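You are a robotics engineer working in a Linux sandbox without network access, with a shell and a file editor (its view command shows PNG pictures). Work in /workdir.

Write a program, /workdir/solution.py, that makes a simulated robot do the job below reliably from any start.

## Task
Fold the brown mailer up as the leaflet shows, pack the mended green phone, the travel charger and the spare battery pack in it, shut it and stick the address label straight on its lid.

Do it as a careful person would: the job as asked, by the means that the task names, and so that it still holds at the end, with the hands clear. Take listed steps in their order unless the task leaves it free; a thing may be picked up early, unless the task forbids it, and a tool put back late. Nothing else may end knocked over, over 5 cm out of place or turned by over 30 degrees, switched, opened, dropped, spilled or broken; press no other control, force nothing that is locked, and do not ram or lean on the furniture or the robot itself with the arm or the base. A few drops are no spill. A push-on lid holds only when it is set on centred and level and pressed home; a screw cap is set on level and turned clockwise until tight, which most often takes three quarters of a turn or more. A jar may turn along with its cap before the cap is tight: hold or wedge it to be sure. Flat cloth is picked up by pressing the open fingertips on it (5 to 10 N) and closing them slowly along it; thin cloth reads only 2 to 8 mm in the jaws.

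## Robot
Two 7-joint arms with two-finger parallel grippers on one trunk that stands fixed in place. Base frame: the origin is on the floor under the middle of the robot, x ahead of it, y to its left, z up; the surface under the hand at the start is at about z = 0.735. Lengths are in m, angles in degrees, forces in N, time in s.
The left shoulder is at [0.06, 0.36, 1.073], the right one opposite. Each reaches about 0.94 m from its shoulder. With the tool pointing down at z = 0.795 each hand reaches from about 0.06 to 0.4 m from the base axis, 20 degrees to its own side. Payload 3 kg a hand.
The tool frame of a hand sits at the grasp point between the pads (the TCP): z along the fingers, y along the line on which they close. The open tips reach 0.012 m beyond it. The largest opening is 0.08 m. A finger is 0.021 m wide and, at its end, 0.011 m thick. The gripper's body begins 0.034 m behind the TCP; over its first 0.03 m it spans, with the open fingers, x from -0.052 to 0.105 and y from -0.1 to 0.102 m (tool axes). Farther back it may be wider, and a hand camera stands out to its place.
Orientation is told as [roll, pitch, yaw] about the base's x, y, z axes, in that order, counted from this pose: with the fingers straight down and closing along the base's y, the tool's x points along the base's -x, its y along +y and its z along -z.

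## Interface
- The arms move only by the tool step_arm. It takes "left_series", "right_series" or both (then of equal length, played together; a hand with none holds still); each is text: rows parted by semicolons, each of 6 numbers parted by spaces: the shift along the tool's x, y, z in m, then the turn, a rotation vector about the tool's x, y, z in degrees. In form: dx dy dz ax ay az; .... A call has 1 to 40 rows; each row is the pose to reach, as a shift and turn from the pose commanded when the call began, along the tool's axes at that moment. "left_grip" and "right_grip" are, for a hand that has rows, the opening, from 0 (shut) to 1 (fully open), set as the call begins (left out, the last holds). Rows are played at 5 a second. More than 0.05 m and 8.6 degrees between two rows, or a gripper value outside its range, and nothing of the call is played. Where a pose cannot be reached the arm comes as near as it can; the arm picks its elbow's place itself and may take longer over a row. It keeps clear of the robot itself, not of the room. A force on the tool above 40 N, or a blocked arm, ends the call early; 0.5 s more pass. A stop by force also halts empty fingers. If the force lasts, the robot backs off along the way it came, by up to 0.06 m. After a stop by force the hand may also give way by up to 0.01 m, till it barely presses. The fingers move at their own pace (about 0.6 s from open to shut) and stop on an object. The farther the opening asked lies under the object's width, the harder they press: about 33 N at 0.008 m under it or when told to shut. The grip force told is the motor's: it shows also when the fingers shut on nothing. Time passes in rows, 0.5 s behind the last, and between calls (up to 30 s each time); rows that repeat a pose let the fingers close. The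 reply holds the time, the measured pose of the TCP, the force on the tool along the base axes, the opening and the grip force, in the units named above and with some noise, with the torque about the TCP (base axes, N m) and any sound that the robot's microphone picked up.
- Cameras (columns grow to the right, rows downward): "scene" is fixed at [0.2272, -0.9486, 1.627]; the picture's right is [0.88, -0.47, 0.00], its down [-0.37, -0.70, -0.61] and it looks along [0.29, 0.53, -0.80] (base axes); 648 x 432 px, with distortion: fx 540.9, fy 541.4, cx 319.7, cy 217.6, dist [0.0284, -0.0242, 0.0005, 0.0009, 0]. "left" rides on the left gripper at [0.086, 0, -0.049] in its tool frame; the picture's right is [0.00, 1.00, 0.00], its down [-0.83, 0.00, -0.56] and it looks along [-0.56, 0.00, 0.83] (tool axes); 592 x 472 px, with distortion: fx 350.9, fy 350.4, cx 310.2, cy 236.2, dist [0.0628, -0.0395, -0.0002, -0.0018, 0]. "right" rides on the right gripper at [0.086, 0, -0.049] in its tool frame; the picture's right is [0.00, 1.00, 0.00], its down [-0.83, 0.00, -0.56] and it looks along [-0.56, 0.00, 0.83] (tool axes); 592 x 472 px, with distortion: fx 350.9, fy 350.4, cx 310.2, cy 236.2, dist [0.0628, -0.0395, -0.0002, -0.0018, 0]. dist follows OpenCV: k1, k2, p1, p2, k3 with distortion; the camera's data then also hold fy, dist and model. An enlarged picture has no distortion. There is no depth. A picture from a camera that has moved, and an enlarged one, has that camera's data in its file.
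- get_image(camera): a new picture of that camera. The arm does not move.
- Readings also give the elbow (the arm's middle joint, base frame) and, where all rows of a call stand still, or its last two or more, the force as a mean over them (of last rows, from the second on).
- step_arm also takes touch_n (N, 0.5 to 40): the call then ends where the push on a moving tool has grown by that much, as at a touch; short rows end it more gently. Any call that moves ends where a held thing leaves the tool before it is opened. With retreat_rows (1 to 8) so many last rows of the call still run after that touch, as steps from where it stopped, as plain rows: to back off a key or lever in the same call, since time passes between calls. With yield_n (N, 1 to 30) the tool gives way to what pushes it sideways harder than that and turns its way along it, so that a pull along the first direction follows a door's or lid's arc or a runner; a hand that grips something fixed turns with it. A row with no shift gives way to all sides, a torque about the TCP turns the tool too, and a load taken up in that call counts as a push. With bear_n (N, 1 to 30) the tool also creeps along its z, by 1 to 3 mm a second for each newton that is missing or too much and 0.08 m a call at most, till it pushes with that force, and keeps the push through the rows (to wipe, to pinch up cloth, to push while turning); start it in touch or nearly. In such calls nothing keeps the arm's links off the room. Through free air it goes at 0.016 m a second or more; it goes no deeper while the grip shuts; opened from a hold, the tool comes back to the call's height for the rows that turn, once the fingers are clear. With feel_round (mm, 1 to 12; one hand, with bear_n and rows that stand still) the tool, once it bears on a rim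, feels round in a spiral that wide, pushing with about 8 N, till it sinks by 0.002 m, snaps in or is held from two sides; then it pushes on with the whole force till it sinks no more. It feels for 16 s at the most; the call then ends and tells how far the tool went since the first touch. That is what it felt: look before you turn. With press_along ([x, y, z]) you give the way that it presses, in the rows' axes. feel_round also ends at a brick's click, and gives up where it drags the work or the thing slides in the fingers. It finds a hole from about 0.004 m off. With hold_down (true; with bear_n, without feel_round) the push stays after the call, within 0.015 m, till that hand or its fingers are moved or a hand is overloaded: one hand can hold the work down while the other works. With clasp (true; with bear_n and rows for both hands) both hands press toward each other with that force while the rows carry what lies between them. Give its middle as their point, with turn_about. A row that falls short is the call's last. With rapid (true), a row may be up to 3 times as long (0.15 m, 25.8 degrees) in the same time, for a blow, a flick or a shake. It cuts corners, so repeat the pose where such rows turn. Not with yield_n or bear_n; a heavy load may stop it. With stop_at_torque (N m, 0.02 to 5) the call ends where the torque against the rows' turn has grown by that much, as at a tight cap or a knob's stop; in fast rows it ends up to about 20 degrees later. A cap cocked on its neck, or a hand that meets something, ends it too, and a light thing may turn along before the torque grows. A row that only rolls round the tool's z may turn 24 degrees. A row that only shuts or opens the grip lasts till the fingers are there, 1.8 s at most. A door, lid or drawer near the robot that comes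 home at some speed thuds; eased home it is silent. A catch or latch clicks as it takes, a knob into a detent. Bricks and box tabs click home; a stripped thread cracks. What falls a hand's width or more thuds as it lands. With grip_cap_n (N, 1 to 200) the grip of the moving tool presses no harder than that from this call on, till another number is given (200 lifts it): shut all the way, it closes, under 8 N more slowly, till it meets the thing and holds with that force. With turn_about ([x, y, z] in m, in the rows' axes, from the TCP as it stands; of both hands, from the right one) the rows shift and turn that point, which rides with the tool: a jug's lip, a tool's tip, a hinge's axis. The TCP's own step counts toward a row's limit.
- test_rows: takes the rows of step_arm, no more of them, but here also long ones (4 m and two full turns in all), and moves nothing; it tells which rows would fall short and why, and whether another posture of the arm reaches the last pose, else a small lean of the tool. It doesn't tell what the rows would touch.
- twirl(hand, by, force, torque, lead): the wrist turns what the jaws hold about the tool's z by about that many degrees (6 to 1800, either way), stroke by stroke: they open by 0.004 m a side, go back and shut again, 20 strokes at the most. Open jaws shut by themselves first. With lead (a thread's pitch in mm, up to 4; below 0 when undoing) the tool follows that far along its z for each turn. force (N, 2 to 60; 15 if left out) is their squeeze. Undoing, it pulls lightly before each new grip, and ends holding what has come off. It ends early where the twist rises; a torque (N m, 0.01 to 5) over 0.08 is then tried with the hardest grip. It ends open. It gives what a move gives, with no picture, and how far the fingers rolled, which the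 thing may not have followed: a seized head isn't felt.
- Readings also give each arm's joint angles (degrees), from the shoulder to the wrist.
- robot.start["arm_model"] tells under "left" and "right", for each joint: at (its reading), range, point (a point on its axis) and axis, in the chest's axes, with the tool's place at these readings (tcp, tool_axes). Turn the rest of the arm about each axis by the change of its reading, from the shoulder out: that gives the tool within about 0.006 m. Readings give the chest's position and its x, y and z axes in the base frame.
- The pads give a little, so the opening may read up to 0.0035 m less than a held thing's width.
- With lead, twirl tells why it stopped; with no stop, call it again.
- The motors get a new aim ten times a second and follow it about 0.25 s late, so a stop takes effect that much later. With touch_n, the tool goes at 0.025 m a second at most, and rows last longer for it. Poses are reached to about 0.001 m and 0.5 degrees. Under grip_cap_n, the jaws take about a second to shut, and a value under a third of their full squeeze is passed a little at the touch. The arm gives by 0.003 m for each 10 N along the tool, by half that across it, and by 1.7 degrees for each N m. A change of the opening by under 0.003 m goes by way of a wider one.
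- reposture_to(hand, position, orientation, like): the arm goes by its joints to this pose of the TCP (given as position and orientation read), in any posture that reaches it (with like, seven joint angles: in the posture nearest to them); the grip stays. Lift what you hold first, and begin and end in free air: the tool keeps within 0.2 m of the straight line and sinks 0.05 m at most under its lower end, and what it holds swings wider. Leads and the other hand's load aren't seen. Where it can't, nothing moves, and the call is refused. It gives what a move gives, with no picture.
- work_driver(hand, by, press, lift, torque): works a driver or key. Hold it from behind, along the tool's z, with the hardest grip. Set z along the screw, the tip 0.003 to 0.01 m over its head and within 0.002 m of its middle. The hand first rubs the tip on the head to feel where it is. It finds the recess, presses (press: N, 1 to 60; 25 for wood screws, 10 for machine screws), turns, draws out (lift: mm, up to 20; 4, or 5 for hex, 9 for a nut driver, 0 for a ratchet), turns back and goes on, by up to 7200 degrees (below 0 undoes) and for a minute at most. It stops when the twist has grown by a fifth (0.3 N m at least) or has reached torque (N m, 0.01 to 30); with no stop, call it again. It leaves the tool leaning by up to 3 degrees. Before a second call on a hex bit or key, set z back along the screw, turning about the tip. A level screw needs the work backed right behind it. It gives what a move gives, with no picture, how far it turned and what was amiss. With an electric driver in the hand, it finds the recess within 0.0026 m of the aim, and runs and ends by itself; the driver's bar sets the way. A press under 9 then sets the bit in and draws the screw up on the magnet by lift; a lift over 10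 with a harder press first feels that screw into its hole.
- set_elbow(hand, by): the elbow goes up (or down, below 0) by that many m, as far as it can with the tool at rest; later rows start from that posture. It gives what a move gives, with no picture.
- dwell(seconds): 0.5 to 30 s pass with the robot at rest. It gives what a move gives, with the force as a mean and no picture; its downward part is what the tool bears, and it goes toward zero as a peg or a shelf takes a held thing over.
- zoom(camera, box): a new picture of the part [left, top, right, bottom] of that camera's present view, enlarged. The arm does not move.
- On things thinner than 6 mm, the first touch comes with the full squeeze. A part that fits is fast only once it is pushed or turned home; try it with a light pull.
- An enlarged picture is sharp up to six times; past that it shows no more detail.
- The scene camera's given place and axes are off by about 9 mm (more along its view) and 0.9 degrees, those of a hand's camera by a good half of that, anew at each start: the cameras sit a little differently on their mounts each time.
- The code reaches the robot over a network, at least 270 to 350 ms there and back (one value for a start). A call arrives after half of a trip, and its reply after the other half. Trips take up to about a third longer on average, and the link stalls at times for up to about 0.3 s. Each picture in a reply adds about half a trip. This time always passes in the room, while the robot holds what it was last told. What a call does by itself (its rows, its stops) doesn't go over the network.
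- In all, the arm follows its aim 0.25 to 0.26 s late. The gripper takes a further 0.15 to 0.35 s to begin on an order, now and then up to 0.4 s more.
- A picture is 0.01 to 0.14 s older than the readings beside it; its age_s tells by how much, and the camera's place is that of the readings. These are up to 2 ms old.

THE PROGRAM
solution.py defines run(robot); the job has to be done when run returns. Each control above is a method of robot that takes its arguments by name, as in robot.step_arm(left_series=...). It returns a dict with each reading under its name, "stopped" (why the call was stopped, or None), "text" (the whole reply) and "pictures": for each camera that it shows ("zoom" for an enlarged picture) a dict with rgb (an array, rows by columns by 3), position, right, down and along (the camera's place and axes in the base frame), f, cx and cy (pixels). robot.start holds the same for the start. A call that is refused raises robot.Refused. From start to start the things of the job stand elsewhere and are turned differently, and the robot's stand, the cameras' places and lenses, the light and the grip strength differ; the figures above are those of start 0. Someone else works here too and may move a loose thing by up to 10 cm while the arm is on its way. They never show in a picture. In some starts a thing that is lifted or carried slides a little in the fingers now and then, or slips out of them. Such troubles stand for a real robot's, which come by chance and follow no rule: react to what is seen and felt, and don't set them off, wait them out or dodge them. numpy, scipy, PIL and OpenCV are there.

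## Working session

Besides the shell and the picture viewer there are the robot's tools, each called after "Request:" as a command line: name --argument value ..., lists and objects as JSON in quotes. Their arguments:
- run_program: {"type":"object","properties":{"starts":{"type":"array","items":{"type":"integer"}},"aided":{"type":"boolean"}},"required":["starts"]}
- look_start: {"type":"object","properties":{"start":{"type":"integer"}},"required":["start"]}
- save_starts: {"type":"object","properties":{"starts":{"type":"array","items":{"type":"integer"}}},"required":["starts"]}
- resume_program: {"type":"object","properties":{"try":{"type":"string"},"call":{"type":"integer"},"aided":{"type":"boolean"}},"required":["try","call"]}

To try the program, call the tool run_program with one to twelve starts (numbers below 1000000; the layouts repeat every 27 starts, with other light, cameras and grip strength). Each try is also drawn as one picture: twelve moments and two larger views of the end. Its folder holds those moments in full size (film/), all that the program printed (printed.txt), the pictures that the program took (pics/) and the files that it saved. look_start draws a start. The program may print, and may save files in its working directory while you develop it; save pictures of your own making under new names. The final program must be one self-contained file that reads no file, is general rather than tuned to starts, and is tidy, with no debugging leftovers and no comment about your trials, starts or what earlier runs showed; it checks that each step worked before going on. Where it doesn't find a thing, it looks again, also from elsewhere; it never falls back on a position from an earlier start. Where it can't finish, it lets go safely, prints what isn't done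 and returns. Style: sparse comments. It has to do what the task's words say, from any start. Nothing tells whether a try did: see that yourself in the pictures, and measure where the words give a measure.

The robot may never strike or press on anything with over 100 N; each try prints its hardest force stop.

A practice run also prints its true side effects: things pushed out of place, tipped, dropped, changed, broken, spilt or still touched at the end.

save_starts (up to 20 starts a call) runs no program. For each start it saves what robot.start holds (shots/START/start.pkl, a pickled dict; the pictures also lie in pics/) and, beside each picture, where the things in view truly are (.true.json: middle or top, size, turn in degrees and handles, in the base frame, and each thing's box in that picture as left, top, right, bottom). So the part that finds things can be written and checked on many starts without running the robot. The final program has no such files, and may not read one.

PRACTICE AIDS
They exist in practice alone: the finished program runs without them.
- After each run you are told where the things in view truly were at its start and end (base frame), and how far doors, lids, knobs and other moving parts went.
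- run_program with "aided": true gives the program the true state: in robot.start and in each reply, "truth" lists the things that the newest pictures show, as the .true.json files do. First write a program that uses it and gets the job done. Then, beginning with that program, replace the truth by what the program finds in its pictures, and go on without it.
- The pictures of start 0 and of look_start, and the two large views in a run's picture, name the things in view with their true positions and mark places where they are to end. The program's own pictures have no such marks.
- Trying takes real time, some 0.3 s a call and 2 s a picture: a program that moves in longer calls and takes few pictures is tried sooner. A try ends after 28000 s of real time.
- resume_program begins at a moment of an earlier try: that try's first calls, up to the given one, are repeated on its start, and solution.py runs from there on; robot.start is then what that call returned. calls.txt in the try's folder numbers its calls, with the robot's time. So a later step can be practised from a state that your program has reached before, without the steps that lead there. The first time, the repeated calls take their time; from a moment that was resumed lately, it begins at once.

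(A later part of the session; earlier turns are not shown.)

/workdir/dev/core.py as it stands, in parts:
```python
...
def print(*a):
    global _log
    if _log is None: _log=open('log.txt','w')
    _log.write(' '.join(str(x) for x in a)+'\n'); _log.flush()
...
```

```bash
cd /workdir && ls && cat mk.sh l.sh && cat dev/core.py
```

```text
__pycache__
dev
l.sh
m.py
mk.sh
pics
runs
shots
solution.py
start0
tmp
#!/bin/bash
cd /workdir; cat dev/core.py dev/arm.py dev/armdata.py dev/model.py dev/fold.py dev/$1.py > solution.py; python3 -m py_compile solution.py
#!/bin/bash
d=$(ls -d /workdir/runs/*_* | tail -1); echo $d; cat $d/log.txt | cut -c1-260 | tail -${1:-200}; tail -5 $d/printed.txt
import numpy as np, cv2, time, pickle
from scipy.spatial.transform import Rotation as Rot
np.set_printoptions(precision=1,suppress=True,linewidth=200)
_log=None
def print(*a):
    global _log
    if _log is None: _log=open('log.txt','w')
    _log.write(' '.join(str(x) for x in a)+'\n'); _log.flush()
def short(k): return ''.join(w[0] for w in k.replace('brown mailer ','').split()).upper()
R0=np.diag([-1.,1.,-1.])
X,Y,UP=np.eye(3)
HANDS=('left','right')
class Trouble(Exception): pass
def sin(a): return np.sin(np.radians(a))
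def cos(a): return np.cos(np.radians(a))
def norm(v): return float(np.linalg.norm(v))
def rpy2R(o): return Rot.from_euler('xyz',o,degrees=True).as_matrix()@R0
def R2rpy(R): return Rot.from_matrix(R@R0.T).as_euler('xyz',degrees=True)
def unit(v):
    v=np.array(v,float); return v/norm(v)
def rot(axis,deg): return Rot.from_rotvec(unit(axis)*deg,degrees=True).as_matrix()
def Rz(d): return rot(UP,d)
def rotvec(R): return Rot.from_matrix(R).as_rotvec(degrees=True)
def frame(z,x=None,y=None):
    z=unit(z)
    if x is not None:
        x=np.array(x,float); x=unit(x-z*(x@z)); return np.c_[x,np.cross(z,x),z]
    y=np.array(y,float); y=unit(y-z*(y@z)); return np.c_[np.cross(y,z),y,z]
def interp(a,b,step=40,ang=8):
    rv=rotvec(a[1].T@b[1])
    n=int(max(1,np.ceil(norm(b[0]-a[0])/step),np.ceil(norm(rv)/ang)))
    return [(a[0]+(b[0]-a[0])*k/n,a[1]@Rot.from_rotvec(rv*k/n,degrees=True).as_matrix()) for k in range(1,n+1)]
class Bot:
    """All lengths in mm."""
    def __init__(s,robot):
        s.r=robot; s.last=robot.start; s.ref=(np.zeros(3),np.eye(3)); s.truth={}
        s.cmd={h:s.pose(h) for h in HANDS}
        s.chain={h:Chain((robot.start.get('arm_model') or ARM)[h],np.array(robot.start['chest position'])) for h in HANDS}
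    def posture(s,h,p,R,out=0):
        ch=s.chain[h]; best=None
        for q7 in (-45,-150,60):
            q=np.array([42,12,0,110,0,58,q7] if h=='left' else [-10,10,0,120,0,50,q7],float)
            for pp,RR in interp(ch.fk(q)[:2],(p,R),80,25): q,e=ch.ik(pp,RR,q,n=5,out=out)
            q,e=ch.ik(p,R,q,out=out)
            if best is None or e<best[1]-.3: best=q,e
            if e<.5: break
        return best
    def fly(s,h,p,R,out=0):
        q,e=s.posture(h,p,R,out)
        if e>3: raise Trouble('out of reach')
        s.last=s.r.reposture_to(hand=h,position=[float(v)/1000 for v in p],orientation=[float(v) for v in R2rpy(R)],like=[float(v) for v in q])
        s.cmd[h]=(np.array(p,float),R); s.log(h,s.cmd[h]); print('   q',q,s.joints(h))
    def pose(s,h): return np.array(s.last[h+'_position'])*1000,rpy2R(s.last[h+'_orientation'])
    def force(s,h): return np.array(s.last.get(h+'_mean force',s.last[h+'_force']))
    def width(s,h): return s.last[h+'_gripper_width']*1000
    def joints(s,h): return np.array(s.last[h+'_joint angles'])
    def sync(s,h): s.cmd[h]=s.pose(h)
    def rows(s,h,poses):
        p0,Ra=s.cmd[h]
        return ';'.join(' '.join('%.5f'%v for v in np.r_[Ra.T@(p-p0)/1000,rotvec(Ra.T@R)]) for p,R in poses)
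    def log(s,h,goal):
        p,R=s.pose(h); c,M=s.ref
        ex=' | '.join(l for l in s.last['text'].split('\n') if not l.startswith(('time','left_','right_','chest','left joints','right joints','stops so')))
        print('#%d t=%.0f'%(s.r._n,s.last['time']),h[0],M.T@(p-c),'err',M.T@(p-goal[0]),'%.1f'%norm(rotvec(R.T@goal[1])),'F',M.T@s.force(h),'w %.1f'%s.width(h),'g %.0f'%gap(*[s.chain[k].balls(s.joints(k)) for k in HANDS]),
              'touch' if 'as much as was asked' in ex else ex[:200])
    def play(s,paths,grip={},soft=False,**kw):
        n=max(len(v) for v in paths.values())
        paths={h:v+[v[-1]]*(n-len(v)) for h,v in paths.items()}
        for i in range(0,n,40):
            a={h+'_series':s.rows(h,v[i:i+40]) for h,v in paths.items()}
            if i==0: a.update({h+'_grip':min(1,g/80) for h,g in grip.items() if g is not None})
            old=dict(s.cmd)
            s.last=s.r.step_arm(**a,**kw)
            for h,v in paths.items():
                goal=s.cmd[h]=v[i:i+40][-1]; p=s.pose(h)[0]
                s.log(h,goal)
                if s.last['stopped']:
                    line=[old[h]]+v[i:i+40]
                    fine=[q for u,w in zip(line,line[1:]) for q in interp(u,w,.1,.2)]+[old[h]]
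                    s.cmd[h]=min(fine,key=lambda q:norm(q[0]-p))
                    if 'as much as was asked' not in s.last['text']: s.sync(h)
                elif 'bear_n' in kw:
                    d=old[h][1]@np.array(kw.get('press_along',[0,0,1.]))
                    s.cmd[h]=(goal[0]+d*(d@(p-goal[0])),goal[1])
            if 'out of reach' in s.last['text']:
                for h in paths: s.sync(h)
                print([s.joints(h) for h in HANDS])
                if not soft: raise Trouble('out of reach')
            if s.last['stopped']:
                if not soft and 'as much as was asked' not in s.last['text']: raise Trouble(s.last['stopped'])
                break
        return s.last
    def via(s,h,poses,grip=None,step=40,ang=8,hold=0,**kw):
        path=[];cur=s.cmd[h]
        for q in poses:
            q=(np.array(q[0],float),q[1]); path+=interp(cur,q,step,ang); cur=q
        return s.play({h:path+[path[-1]]*hold},{h:grip},**kw)
    def go(s,h,p,R=None,**kw): return s.via(h,[(p,s.cmd[h][1] if R is None else R)],**kw)
    def shift(s,h,d,**kw): return s.go(h,s.cmd[h][0]+d,**kw)
    def exact(s,h,p,R=None,tol=.6,n=2,**kw):
        R=s.cmd[h][1] if R is None else R
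        s.go(h,p,R,hold=1,**kw)
        for i in range(n):
            if norm(s.pose(h)[0]-p)<tol: break
            s.sync(h); s.go(h,p,R,hold=1)
        s.sync(h)
    def touch(s,h,d,force=2,step=1):
        return bool(s.shift(h,d,touch_n=force,step=step,soft=True)['stopped'])
    def pic(s,cam,box=None,show=True):
        r=s.r.get_image(camera=cam) if box is None else s.r.zoom(camera=cam,box=[float(v) for v in box])
        if 'truth' in r:
            s.truth={t['name']:t for t in r['truth']}
            if show: print('  pic #%d'%s.r._n,cam,' '.join('%s=%.0f'%(short(k),t['now']) for k,t in sorted(s.truth.items()) if 'now' in t),[(t['centre'],t['yaw'],t['tilt']) for k,t in s.truth.items() if k=='brown mailer'])
        return list(r['pictures'].values())[0]
def project(pic,P):
    R=np.array([pic['right'],pic['down'],pic['along']]);q=(np.array(P)-np.array(pic['position'])*1000)@R.T
    z=np.maximum(q[...,2],1);x=q[...,0]/z;y=q[...,1]/z
    if pic.get('dist') is not None:
        k1,k2,p1,p2,k3=pic['dist'];r2=np.minimum(x*x+y*y,1.6);g=1+k1*r2+k2*r2**2+k3*r2**3
        x,y=x*g+2*p1*x*y+p2*(r2+2*x*x),y*g+p1*(r2+2*y*y)+2*p2*x*y
    return np.stack([pic['f']*x+pic['cx'],pic.get('fy',pic['f'])*y+pic['cy']],-1)
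def zoom_at(b,cam,ref,P,half):
    u,v=project(ref,P); H,W=ref['rgb'].shape[:2]; hh=half*H/W
    u=np.clip(u,half,W-half); v=np.clip(v,hh,H-hh)
    return b.pic(cam,[u-half,v-hh,u+half,v+hh])
def blank_pose(truth):
    piv={'back wall':(0,51.3),'front wall':(0,-51.3)}
    T={t['name']:t for t in truth}; m=T['brown mailer']
    flat=all(abs(t.get('now',0))<2 for t in truth)
    if flat: piv.update({'lid':(0,112.2),'tuck flap':(0,212.2)})
    for n,g in(('left',-1),('right',1)):
        piv.update({n+' outer wall':(g*93.3,0)})
        if flat: piv.update({n+' back ear':(g*90,82.7),n+' front ear':(g*90,-82.7),n+' inner wall':(g*161.1,0),n+' wall top':(g*154.4,0),n+' lid wing':(g*82,160.7)})
    A=[(0,0)];B=[m['centre'][:2]]
    for k,v in piv.items():
        if 'brown mailer '+k in T: A.append(v);B.append(T['brown mailer '+k]['pivot'][:2])
    A=np.array(A);B=np.array(B)*1000
    a=(A-A.mean(0))@[1,1j];bb=(B-B.mean(0))@[1,1j]
    yaw=np.degrees(np.angle((bb*a.conj()).sum())) if len(A)>3 else m['yaw']
    M=Rz(yaw); c=B.mean(0)-M[:2,:2]@A.mean(0)
    return np.r_[c,738.5],M
```

```bash
cd /workdir && cat dev/arm.py dev/model.py dev/fold.py && cat dev/e11.py dev/e13.py dev/e8.py
```

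```text
def skew(a): return np.array([[0,-a[2],a[1]],[a[2],0,-a[0]],[-a[1],a[0],0]])
HAND_BALLS=np.array([(0,y,-52,19) for y in np.linspace(-84,84,9)]+[(0,y*.93,-78,26 if abs(y)>50 else 32) for y in np.linspace(-84,84,9)]
    +[(0,0,-115,46),(0,0,-140,46),(0,0,-170,46),(0,-62,-120,28),(0,62,-120,28),(92,0,-58,22),(68,0,-75,12),(48,0,-90,12),(-40,0,-52,22),(-40,0,-66,22)])
class Chain:
    def __init__(s,model,chest):
        s.at=np.array(model['at']);s.lim=np.array(model['range'])
        s.pt=(np.array(model['point'])+chest)*1000;s.ax=np.array([unit(a) for a in model['axis']])
        s.p=(np.array(model['tcp'])+chest)*1000;s.R=np.array(model['tool_axes']).T
        s.K=[skew(a) for a in s.ax];s.KK=[k@k for k in s.K]
    def fk(s,q):
        R=np.eye(3);t=np.zeros(3);P=np.empty((7,3));A=np.empty((7,3))
        for i,d in enumerate(np.radians(q-s.at)):
            P[i]=R@s.pt[i]+t;A[i]=R@s.ax[i]
            R=R@(np.eye(3)+np.sin(d)*s.K[i]+(1-np.cos(d))*s.KK[i]);t=P[i]-R@s.pt[i]
        return R@s.p+t,R@s.R,P,A
    def ik(s,p,R,q,n=40,out=None):
        q=np.array(q,float);lo=s.lim[:,0]+2;hi=s.lim[:,1]-2
        for i in range(n):
            pp,RR,P,A=s.fk(q)
            e=np.r_[p-pp,300*np.radians(rotvec(R@RR.T))]
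            J=np.vstack([np.cross(A,pp-P).T,300*A.T])
            if out is not None:
                side=unit(np.cross(UP,P[4]-P[0]))*np.sign(P[0,1])
                e=np.r_[e,.3*(out-side@(P[3]-P[0]))]
                J=np.vstack([J,.3*np.r_[np.cross(A[:3],P[3]-P[:3])@side,0,0,0,0]])
            if norm(e)<.2: break
            d=J.T@np.linalg.solve(J@J.T+100*np.eye(len(e)),e)
            stuck=((q<=lo)&(d<0))|((q>=hi)&(d>0))
            if stuck.any():
                J[:,stuck]=0;d=J.T@np.linalg.solve(J@J.T+100*np.eye(len(e)),e)
            d=np.degrees(d);d*=min(1,15/np.abs(d).max())
            q=np.clip(q+d,lo,hi)
        return q,norm(e[:6])
    def balls(s,q):
        p,R,P,A=s.fk(q)
        w=P[5];z=R[:,2];k=p-z*207
        ex=[(w,55),(k,50),(k-z*35,50),((w+k)/2,50)]
        up=-A[4] if A[4]@(w-P[3])>0 else A[4]
        side=-A[5]*np.sign(P[0,1])
        ex+=[(w+side*75,55),(w+side*82+up*70,42),(w+side*68+up*140,42),(w-side*15,52)]
        ex+=[(w+up*d,60) for d in(200,260,320)]+[(P[3]+A[3]*d,62) for d in(-60,0,60)]
        return np.vstack([np.c_[p+HAND_BALLS[:,:3]@R.T,HAND_BALLS[:,3]],[np.r_[a,r] for a,r in ex]])
def gap(a,b): return (np.linalg.norm(a[:,None,:3]-b[None,:,:3],axis=2)-a[:,None,3]-b[None,:,3]).min()
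def _panels():
    P={'B':(None,None,None,[(-93.2,-51.3),(93.2,-51.3),(93.2,51.3),(-93.2,51.3)])}
    P['FW']=('B',(0,-51.3),(-1,0),[(-89.8,-51.3),(-89.8,-111.7),(-10.5,-111.7),(-8,-104.5),(0,-101.2),(8,-104.5),(10.5,-111.7),(89.8,-111.7),(89.8,-51.3)])
    P['BW']=('B',(0,51.3),(1,0),[(89.8,51.3),(89.8,112.2),(-89.8,112.2),(-89.8,51.3)])
    P['L']=('BW',(0,112.2),(1,0),[(82.4,112.2),(82.4,212.2),(-82.4,212.2),(-82.4,112.2)])
    P['TF']=('L',(0,212.2),(1,0),[(77.2,212.2),(77.2,245),(75,254),(69,262),(62,265.6),(54,267),(-54,267),(-62,265.6),(-69,262),(-75,254),(-77.2,245),(-77.2,212.2)])
    for n,g in(('L',-1),('R',1)):
        m=lambda pts:[(g*x,y) for x,y in pts]
        ear=[(90,55),(133,55),(136.8,58.5),(136.8,94.7),(111.5,108.7),(90,109.8)]
        P[n+'FE']=('FW',(g*90,0),(0,-g),m([(x,-y) for x,y in ear]))
        P[n+'BE']=('BW',(g*90,0),(0,-g),m(ear))
        P[n+'OW']=('B',(g*93.2,0),(0,-g),m([(93.2,-51.3),(99,-52.8),(154.4,-52.8),(154.4,52.8),(99,52.8),(93.2,51.3)]))
        P[n+'WT']=(n+'OW',(g*154.4,0),(0,-g),m([(154.4,-48.7),(161.1,-48.7),(161.1,48.7),(154.4,48.7)]))
        P[n+'IW']=(n+'WT',(g*161.1,0),(0,-g),m([(161.1,-48.7),(219.4,-45.6),(219.4,45.6),(161.1,48.7)]))
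        P[n+'LW']=('L',(g*82,0),(0,-g),m([(82,115),(91,117),(103,123),(115,133.5),(125,145),(133.7,156.7),(133.7,186.7),(82,204.4)]))
    return P
PANELS=_panels()
def panel_frames(ang):
    F={}
    for k,(par,piv,ax,pts) in PANELS.items():
        if par is None: F[k]=(np.eye(3),np.zeros(3));continue
        R,t=F[par];Q=rot([*ax,0],ang.get(k,0));p=np.array([*piv,0.])
        F[k]=(R@Q,t+R@(p-Q@p))
    return F
def panel_cloud(ang,step=4):
    out={}
    for k,(R,t) in panel_frames(ang).items():
        pts=np.array(PANELS[k][3],np.float32);lo=pts.min(0);hi=pts.max(0)
        G=[(x,y) for x in np.arange(lo[0],hi[0],step) for y in np.arange(lo[1],hi[1],step) if cv2.pointPolygonTest(pts,(float(x),float(y)),False)>0]
        for a,b in zip(pts,np.roll(pts,1,0)): G+=list(np.linspace(a,b,int(np.linalg.norm(a-b)/step*2)+2))
        G=np.array(G);out[k]=np.c_[G,np.zeros(len(G))]@R.T+t
    return out
def box_dist(q,lo,hi):
    d=np.maximum(np.array(lo)-q,q-np.array(hi));return np.linalg.norm(np.maximum(d,0),axis=1)+np.minimum(d.max(1),0)
def hand_dist(p,R,w,pts):
    """mm, same frame; distances to fingers, body, camera"""
    q=(pts-p)@R;f=np.c_[q[:,0],np.abs(q[:,1])-w/2,q[:,2]]
    fin=np.minimum(box_dist(f,(-10.5,0,-8),(10.5,11.5,12)),box_dist(f-np.c_[0*f[:,0],np.clip((-8-f[:,2])*.55,0,15),0*f[:,0]],(-10.5,0,-34),(10.5,11.5,-8)))
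    body=np.minimum(box_dist(q,(-21,-102,-60),(21,102,-34)),box_dist(q,(-32,-102,-100),(32,102,-55)))
    body=np.minimum(body,box_dist(q,(-46,-90,-200),(46,46,-100)))
    body=np.minimum(body,box_dist(q,(-52,-18,-77),(-20,18,-40)))
    cam=np.minimum(box_dist((q-[93,0,-59])@rot([0,1,0],-34),(-13,-13,-13),(13,13,13)),box_dist((q-[55,0,-85])@rot([0,1,0],-34),(-40,-7,-5),(40,7,5)))
    return fin.min(),body.min(),cam.min()
TIP,BACK=12,11
def drop(R,w=0):
    """How far the fingers reach below the TCP."""
    return TIP*-R[2,2]+9*abs(R[2,0])+(w/2+10)*abs(R[2,1])
def hold(b,h,p,R,force=30,grip=70):
    b.go(h,p+UP*(drop(R,grip)+7),R,grip=grip,hold=1)
    b.touch(h,-UP*14)
    down=[float(v) for v in -R.T@UP]
    b.shift(h,0,hold=4,bear_n=force*.8,hold_down=True,press_along=down)
    side=b.force(h)*[1,1,0]
    b.shift(h,side/2.4,step=.7,hold=3,bear_n=force,hold_down=True,press_along=down)
def pry(b,h,H,U,L,ang,push=7,R=None):
    """H: point on the hinge, U: outward."""
    R=b.cmd[h][1] if R is None else R
    P=lambda u,z:H+(u+BACK)*U+(z+TIP)*UP
    b.go(h,P(L+3,3.5),R,hold=1)
    b.touch(h,-UP*10)
    b.shift(h,UP*.3)
    b.touch(h,-U*12,4,1)
    along=[float(v) for v in -R.T@U]
    for i in range(4):
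        b.shift(h,-UP*max(0,b.pose(h)[0][2]-P(0,-1.2)[2]),hold=5,bear_n=push,press_along=along)
        if b.force(h)@U>.7*push and b.pose(h)[0][2]<P(0,-.6)[2]: break
    p0=b.cmd[h][0]
    n=int(np.ceil(L*np.radians(ang)/max(1.5,L/45)))
    rows=[(p0,R)]+[(p0+U*L*(cos(a)-1)+UP*L*sin(a),R) for a in np.r_[ang/n*np.array([.3,.8]),np.linspace(0,ang,n+1)[2:]]]
    b.play({h:rows},bear_n=push,press_along=along)
    return p0
def let_go(b,h,up=15):
    b.sync(h); b.shift(h,UP*(up+12),step=8); b.sync(h)
def run(robot):
    b=Bot(robot)
    c,M=b.ref=blank_pose(robot.start['truth'])
    sc=robot.start['pictures']['scene']
    W=lambda *p:c+M@np.array(p)
    def rep():
        zoom_at(b,'scene',sc,W(40,-70,20),50); a=b.truth.get('brown mailer front wall',{}).get('now'); print('     FW',a,b.truth['brown mailer']['centre'],b.truth['brown mailer']['tilt']); return a
    h='right'
    U=-M@Y; H=W(60,-51.3,0); Lp=60.4
    RR=M@frame(-UP,x=X); RL=M@frame([sin(25),0,-cos(25)],x=-X)
    P=lambda u,z:H+u*U+z*UP+12*UP+U*11
    b.fly(h,P(Lp+5,150)+M@X*100,RR,60);b.shift(h,0,grip=0)
    b.fly('left',W(-50,0,150),RL,60); hold(b,'left',W(-50,0,0),RL,30)
    for i in range(3):
        b.go(h,P(Lp+5,40),RR)
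        p0=pry(b,h,H,U,Lp,22,9); rep()
        b.via(h,[(P(Lp*cos(x),Lp*sin(x)-1)+U*(2+(22-x)*.15),RR) for x in np.arange(18,-.1,-6)],hold=1)
        if rep()>3: break
    off=(p0-P(Lp,0))*[1,1,0]; print(M.T@off)
    def arc2(a):
        if a<=90:
            return off+P(Lp*cos(a)+1.5*sin(a)-np.interp(a,[0,30,60,90],[1,1.5,.5,0]),Lp*sin(a)-np.interp(a,[5,45,90],[6.5,8,10]))
        r=50; return off+P(r*cos(a)+1.5*sin(a),r*sin(a)-1.5*cos(a))
    t0=5
    for t,wait in ((40,0),(70,0),(90,0),(90,30),(110,0),(130,0),(150,0),(165,0)):
        if t==70:
            let_go(b,'left'); hold(b,'left',W(-178,0,0),RL,30)
        b.via(h,[(arc2(x),RR) for x in np.arange(t0,t,5)]+[(arc2(t),RR)],hold=5)
        if rep()<t-25: return
        if wait:
            print(M.T@np.array(robot.dwell(seconds=wait)['right_force']))
        t0=max(5,int(.6*(t-14))-8)
        b.via(h,[(arc2(x),RR) for x in np.arange(t,t0,-10)]+[(arc2(t0)+U*3,RR)],hold=1); rep()
def run(robot):
    b=Bot(robot)
    c,M=b.ref=np.array([470.3,-363.5,738.5]),Rz(-102.1)
    W=lambda *p:c+M@np.array(p)
    sc=b.pic('scene',show=False)
    A={}
    def rep():
        for P in (W(0,80,40),W(0,170,110),W(0,60,160)):
            u,v=project(sc,P); b.pic('scene',[u-60,max(0,v-40),u+60,max(0,v-40)+80],show=False)
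            new={short(k):t['now'] for k,t in b.truth.items() if short(k) in('BW','L','TF')}
            A.update(new)
            if len(new)==3: break
        print('      ',A,b.truth.get('brown mailer',{}).get('centre')); return np.array([A['BW'],A['L'],A['TF']])
    h='right'; U=M@Y; H=W(35,51.3,0)
    def flap(bw,l,tf,r=42):
        a=np.cumsum([bw,l,tf]); u=[60.9,100,r]@cos(a); z=[60.9,100,r]@sin(a)
        return H+u*U+z*UP,M@frame([0,-cos(a[2]),-sin(a[2])],x=X)
    a=rep()
    if a[1]<20: return
    R=b.cmd[h][1]
    tip=lambda q:(flap(*q,r=45)[0]+UP*15-U*9,R)
    b.via(h,[(tip(a)[0]+UP*25-U*15,R),tip(a),tip(a*.66),tip(a*.33),tip(a*.03)],step=12,hold=3); rep()
    b.via(h,[tip(a*.33),tip(a*.66),tip(a),(tip(a)[0]+UP*60,R)],step=15); a=rep()
    b.go(h,flap(*a,r=95)[0]+UP*40,flap(*a)[1],grip=80)
    b.go(h,*flap(*a,r=85)); b.exact(h,*flap(*a),n=1)
    b.shift(h,0,grip=0,hold=4); rep()
    for nxt in([60,10,0],[100,0,-10],[100,-45,20],[100,-90,60]):
        b.via(h,[flap(*q) for q in np.linspace(a,nxt,9)[1:]],hold=3); a=np.array(nxt); rep()
    b.shift(h,0,grip=80,hold=4); rep()
    b.shift(h,-b.cmd[h][1][:,2]*60); rep()
def run(robot):
    b=Bot(robot)
    c,M=b.ref=blank_pose(robot.start['truth'])
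    print(repr(c.tolist()),rotvec(M))
    W=lambda *p:c+M@np.array(p)
    sc=robot.start['pictures']['scene']
    def rep(): zoom_at(b,'scene',sc,W(0,120,70),110)
    h='right'
    U=M@Y; H=W(35,51.3,0); Lp=215.7
    RR=M@frame(-UP,x=X)
    P=lambda u,z:H+u*U+z*UP+12*UP+U*11.6
    b.go(h,P(Lp+5,150),RR,grip=0)
    RL=M@frame(-UP,x=-Y)
    b.via('left',[(W(-115,-22,150),RL),(W(-115,-22,22),RL)],grip=80,hold=1)
    b.touch('left',-UP*16)
    b.shift('left',0,hold=5,bear_n=20,hold_down=True)
    b.go(h,P(Lp+5,6),hold=1)
    b.touch(h,-UP*14)
    b.touch(h,-U*12,3,1.2)
    b.shift(h,-U*.7,hold=2)
    def arc(a):
        r=Lp-np.interp(a,[0,5,15,30,55,80],[0,1.5,3.5,4.5,5,13]); return P(r*cos(a),r*sin(a))
    off=b.cmd[h][0]-arc(0)
    b.via(h,[(arc(x)+off,RR) for x in np.arange(1.5,30.1,1.5)],hold=1); rep()
    b.via(h,[(arc(x)+off+U*(30-x)*.4,RR) for x in np.arange(27,-.1,-3)],hold=1); rep()
    def arc2(a):
        r=Lp-np.interp(a,[4,10,20,45,90],[1,2,3,3.5,4]); return P(r*cos(a),r*sin(a)-np.interp(a,[4,30,60,90],[15,15,22,25]))+off
    t0=4
    for t in (12,20,30,45,60,75,92):
        b.via(h,[(arc2(x),RR) for x in np.linspace(t0,t,6)],hold=3); t0=t
        if t>=20: rep()
    b.shift(h,U*110,step=10);rep()
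    robot.dwell(seconds=20); rep()
```

View /workdir/start0/pics/000_scene.png

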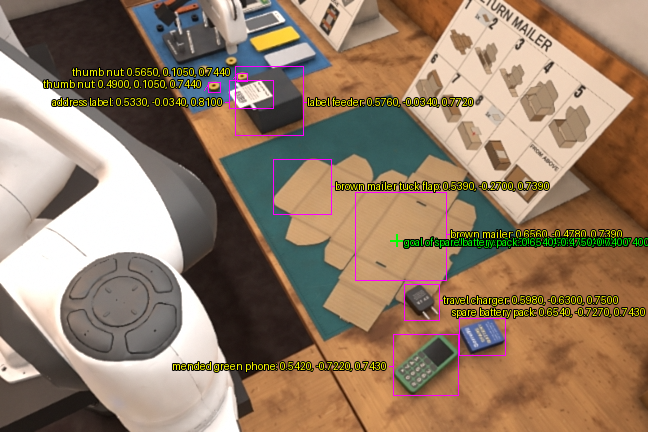

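```bash
cd /workdir && ls runs | tr '\n' ' ' && ls tmp | tr '\n' ' ' && cat m.py && python3 - <<'E'
import json
t=json.load(open('shots/8/pics/000_scene.true.json'))
for x in (t if isinstance(t,list) else t.get('things',t)):
    print(x)
E
```

```text
002_start0 003_start0 004_start0 005_start10 006_start10 007_start15 008_start15 009_start12 010_start12 011_start10 012_start12 013_start15 014_start15 015_start15 016_start15 017_start15 018_start15 019_start8 020_start8 021_start8 022_start8 023_start8 024_start15 025_start15 026_start15 027_start15 028_start15 029_start15 030_start15 031_start15 032_start15 033_start15 034_start15 035_start15 036_start15 037_start15 038_start15 039_start8 a.png leaf1.png leaf2.png lib0.py m.png off.py outl.png outl.py ov.py rect.png rect.py sheet.py sheet0.png sheet1.png sheet2.png sheet3.png t1.py t2.py t3.py t4.py top.py import sys,glob,cv2,numpy as np,os
d=sorted(glob.glob('/workdir/runs/*_*'))[-1]
a=sys.argv[1:]
if a and a[0].startswith('r'): d=glob.glob('/workdir/runs/%s_*'%a[0][1:].zfill(3))[0]; a=a[1:]
fs=[f for f in sorted(glob.glob(d+'/pics/*.png')) if not os.path.basename(f).startswith('000')]
if a:
    sel=[]
    for x in a:
        if ':' in x:
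            q=[int(v) if v else None for v in x.split(':')]; sel+=fs[slice(*q)]
        else: sel.append(fs[int(x)])
    fs=sel
n=len(fs);cols=1 if n==1 else 2 if n<=4 else 3 if n<=9 else 4;w={1:640,2:600,3:440,4:350}[cols];h=int(w*.72)
ims=[]
for f in fs:
    im=cv2.imread(f);k=min(w/im.shape[1],h/im.shape[0]);im=cv2.resize(im,None,fx=k,fy=k,interpolation=cv2.INTER_AREA)
    o=np.zeros((h,w,3),np.uint8);o[:im.shape[0],:im.shape[1]]=im[:h,:w];cv2.putText(o,os.path.basename(f)[:-4],(3,16),0,.55,(0,255,255),2);ims.append(o)
while len(ims)%cols: ims.append(ims[0]*0)
cv2.imwrite('/workdir/tmp/m.png',np.vstack([np.hstack(ims[i:i+cols]) for i in range(0,len(ims),cols)]));print(d,n)
{'name': 'brown mailer', 'centre': [0.47, -0.364, 0.738], 'size': [0.186, 0.103, 0.003], 'yaw': -102.0, 'tilt': 0, 'foot_top_z': [0.737, 0.74], 'box': [268, 196, 321, 254]}
{'name': 'mended green phone', 'centre': [0.41, -0.639, 0.743], 'size': [0.048, 0.112, 0.016], 'yaw': 100.0, 'tilt': 0, 'foot_top_z': [0.735, 0.751], 'box': [260, 306, 330, 353]}
{'name': 'brown mailer inside', 'top': [0.474, -0.364, 0.74], 'size': [0.142, 0.076], 'yaw': -102.0}
{'name': 'travel charger', 'centre': [0.517, -0.763, 0.745], 'size': [0.036, 0.061, 0.021], 'yaw': -76.0, 'tilt': 0, 'foot_top_z': [0.735, 0.756], 'box': [360, 361, 403, 398]}
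{'name': 'spare battery pack', 'centre': [0.721, -0.733, 0.743], 'size': [0.044, 0.062, 0.017], 'yaw': 151.0, 'tilt': 0, 'foot_top_z': [0.735, 0.752], 'box': [477, 314, 508, 355]}
{'name': 'address label', 'centre': [0.539, -0.03, 0.81], 'size': [0.062, 0.08, 0.0], 'yaw': -92.0, 'tilt': 0, 'foot_top_z': [0.81, 0.811], 'box': [273, 110, 307, 124]}
{'name': 'label feeder', 'centre': [0.582, -0.031, 0.772], 'size': [0.12, 0.118, 0.075], 'yaw': -92.0, 'tilt': 0, 'foot_top_z': [0.735, 0.81], 'box': [282, 106, 334, 153]}
{'name': 'pressure plate', 'centre': [0.655, 0.12, 0.749], 'size': [0.058, 0.124, 0.01], 'yaw': -90.0, 'tilt': 0, 'foot_top_z': [0.744, 0.754]}
{'name': 'brown mailer right wall top', 'centre': [0.437, -0.518, 0.738], 'moves': 'turns', 'axis': [-0.98, 0.21, 0.0], 'pivot': [0.438, -0.514, 0.738], 'now': -0.0, 'shut_open': [90.0, 0.0], 'box': [269, 274, 321, 279]}
{'name': 'brown mailer right outer wall', 'centre': [0.444, -0.485, 0.738], 'moves': 'turns', 'axis': [-0.98, 0.21, 0.0], 'pivot': [0.451, -0.455, 0.738], 'now': -0.0, 'shut_open': [90.0, 0.0], 'box': [267, 252, 324, 277]}
{'name': 'brown mailer right inner wall', 'centre': [0.43, -0.55, 0.738], 'handles': [[0.426, -0.572, 0.738]], 'moves': 'turns', 'axis': [-0.98, 0.21, 0.0], 'pivot': [0.437, -0.521, 0.738], 'now': -0.0, 'shut_open': [90.0, 0.0], 'box': [269, 277, 321, 305]}
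{'name': 'brown mailer right back ear', 'centre': [0.526, -0.49, 0.738], 'handles': [[0.518, -0.506, 0.738]], 'moves': 'turns', 'axis': [-0.98, 0.21, 0.0], 'pivot': [0.532, -0.469, 0.738], 'now': 0.0, 'shut_open': [90.0, 0.0], 'box': [322, 250, 351, 269]}
{'name': 'thumb nut', 'centre': [0.515, 0.105, 0.744], 'size': [0.028, 0.028, 0.014], 'yaw': 90.0, 'tilt': 0, 'foot_top_z': [0.737, 0.751], 'box': [268, 113, 276, 121]}
{'name': 'brown mailer right front ear', 'centre': [0.368, -0.457, 0.738], 'handles': [[0.368, -0.474, 0.738]], 'moves': 'turns', 'axis': [-0.98, 0.21, 0.0], 'pivot': [0.371, -0.434, 0.738], 'now': -0.0, 'shut_open': [90.0, 0.0], 'box': [239, 253, 267, 271]}
{'name': 'brown mailer right lid wing', 'centre': [0.607, -0.499, 0.738], 'handles': [[0.613, -0.523, 0.738]], 'moves': 'turns', 'axis': [-0.98, 0.21, 0.0], 'pivot': [0.61, -0.477, 0.738], 'now': 0.0, 'shut_open': [90.0, 0.0], 'box': [352, 245, 398, 266]}
{'name': 'brown mailer left inner wall', 'centre': [0.51, -0.177, 0.738], 'handles': [[0.515, -0.155, 0.738]], 'moves': 'turns', 'axis': [0.98, -0.21, 0.0], 'pivot': [0.504, -0.206, 0.738], 'now': -0.0, 'shut_open': [90.0, 0.0], 'box': [273, 165, 313, 180]}
```

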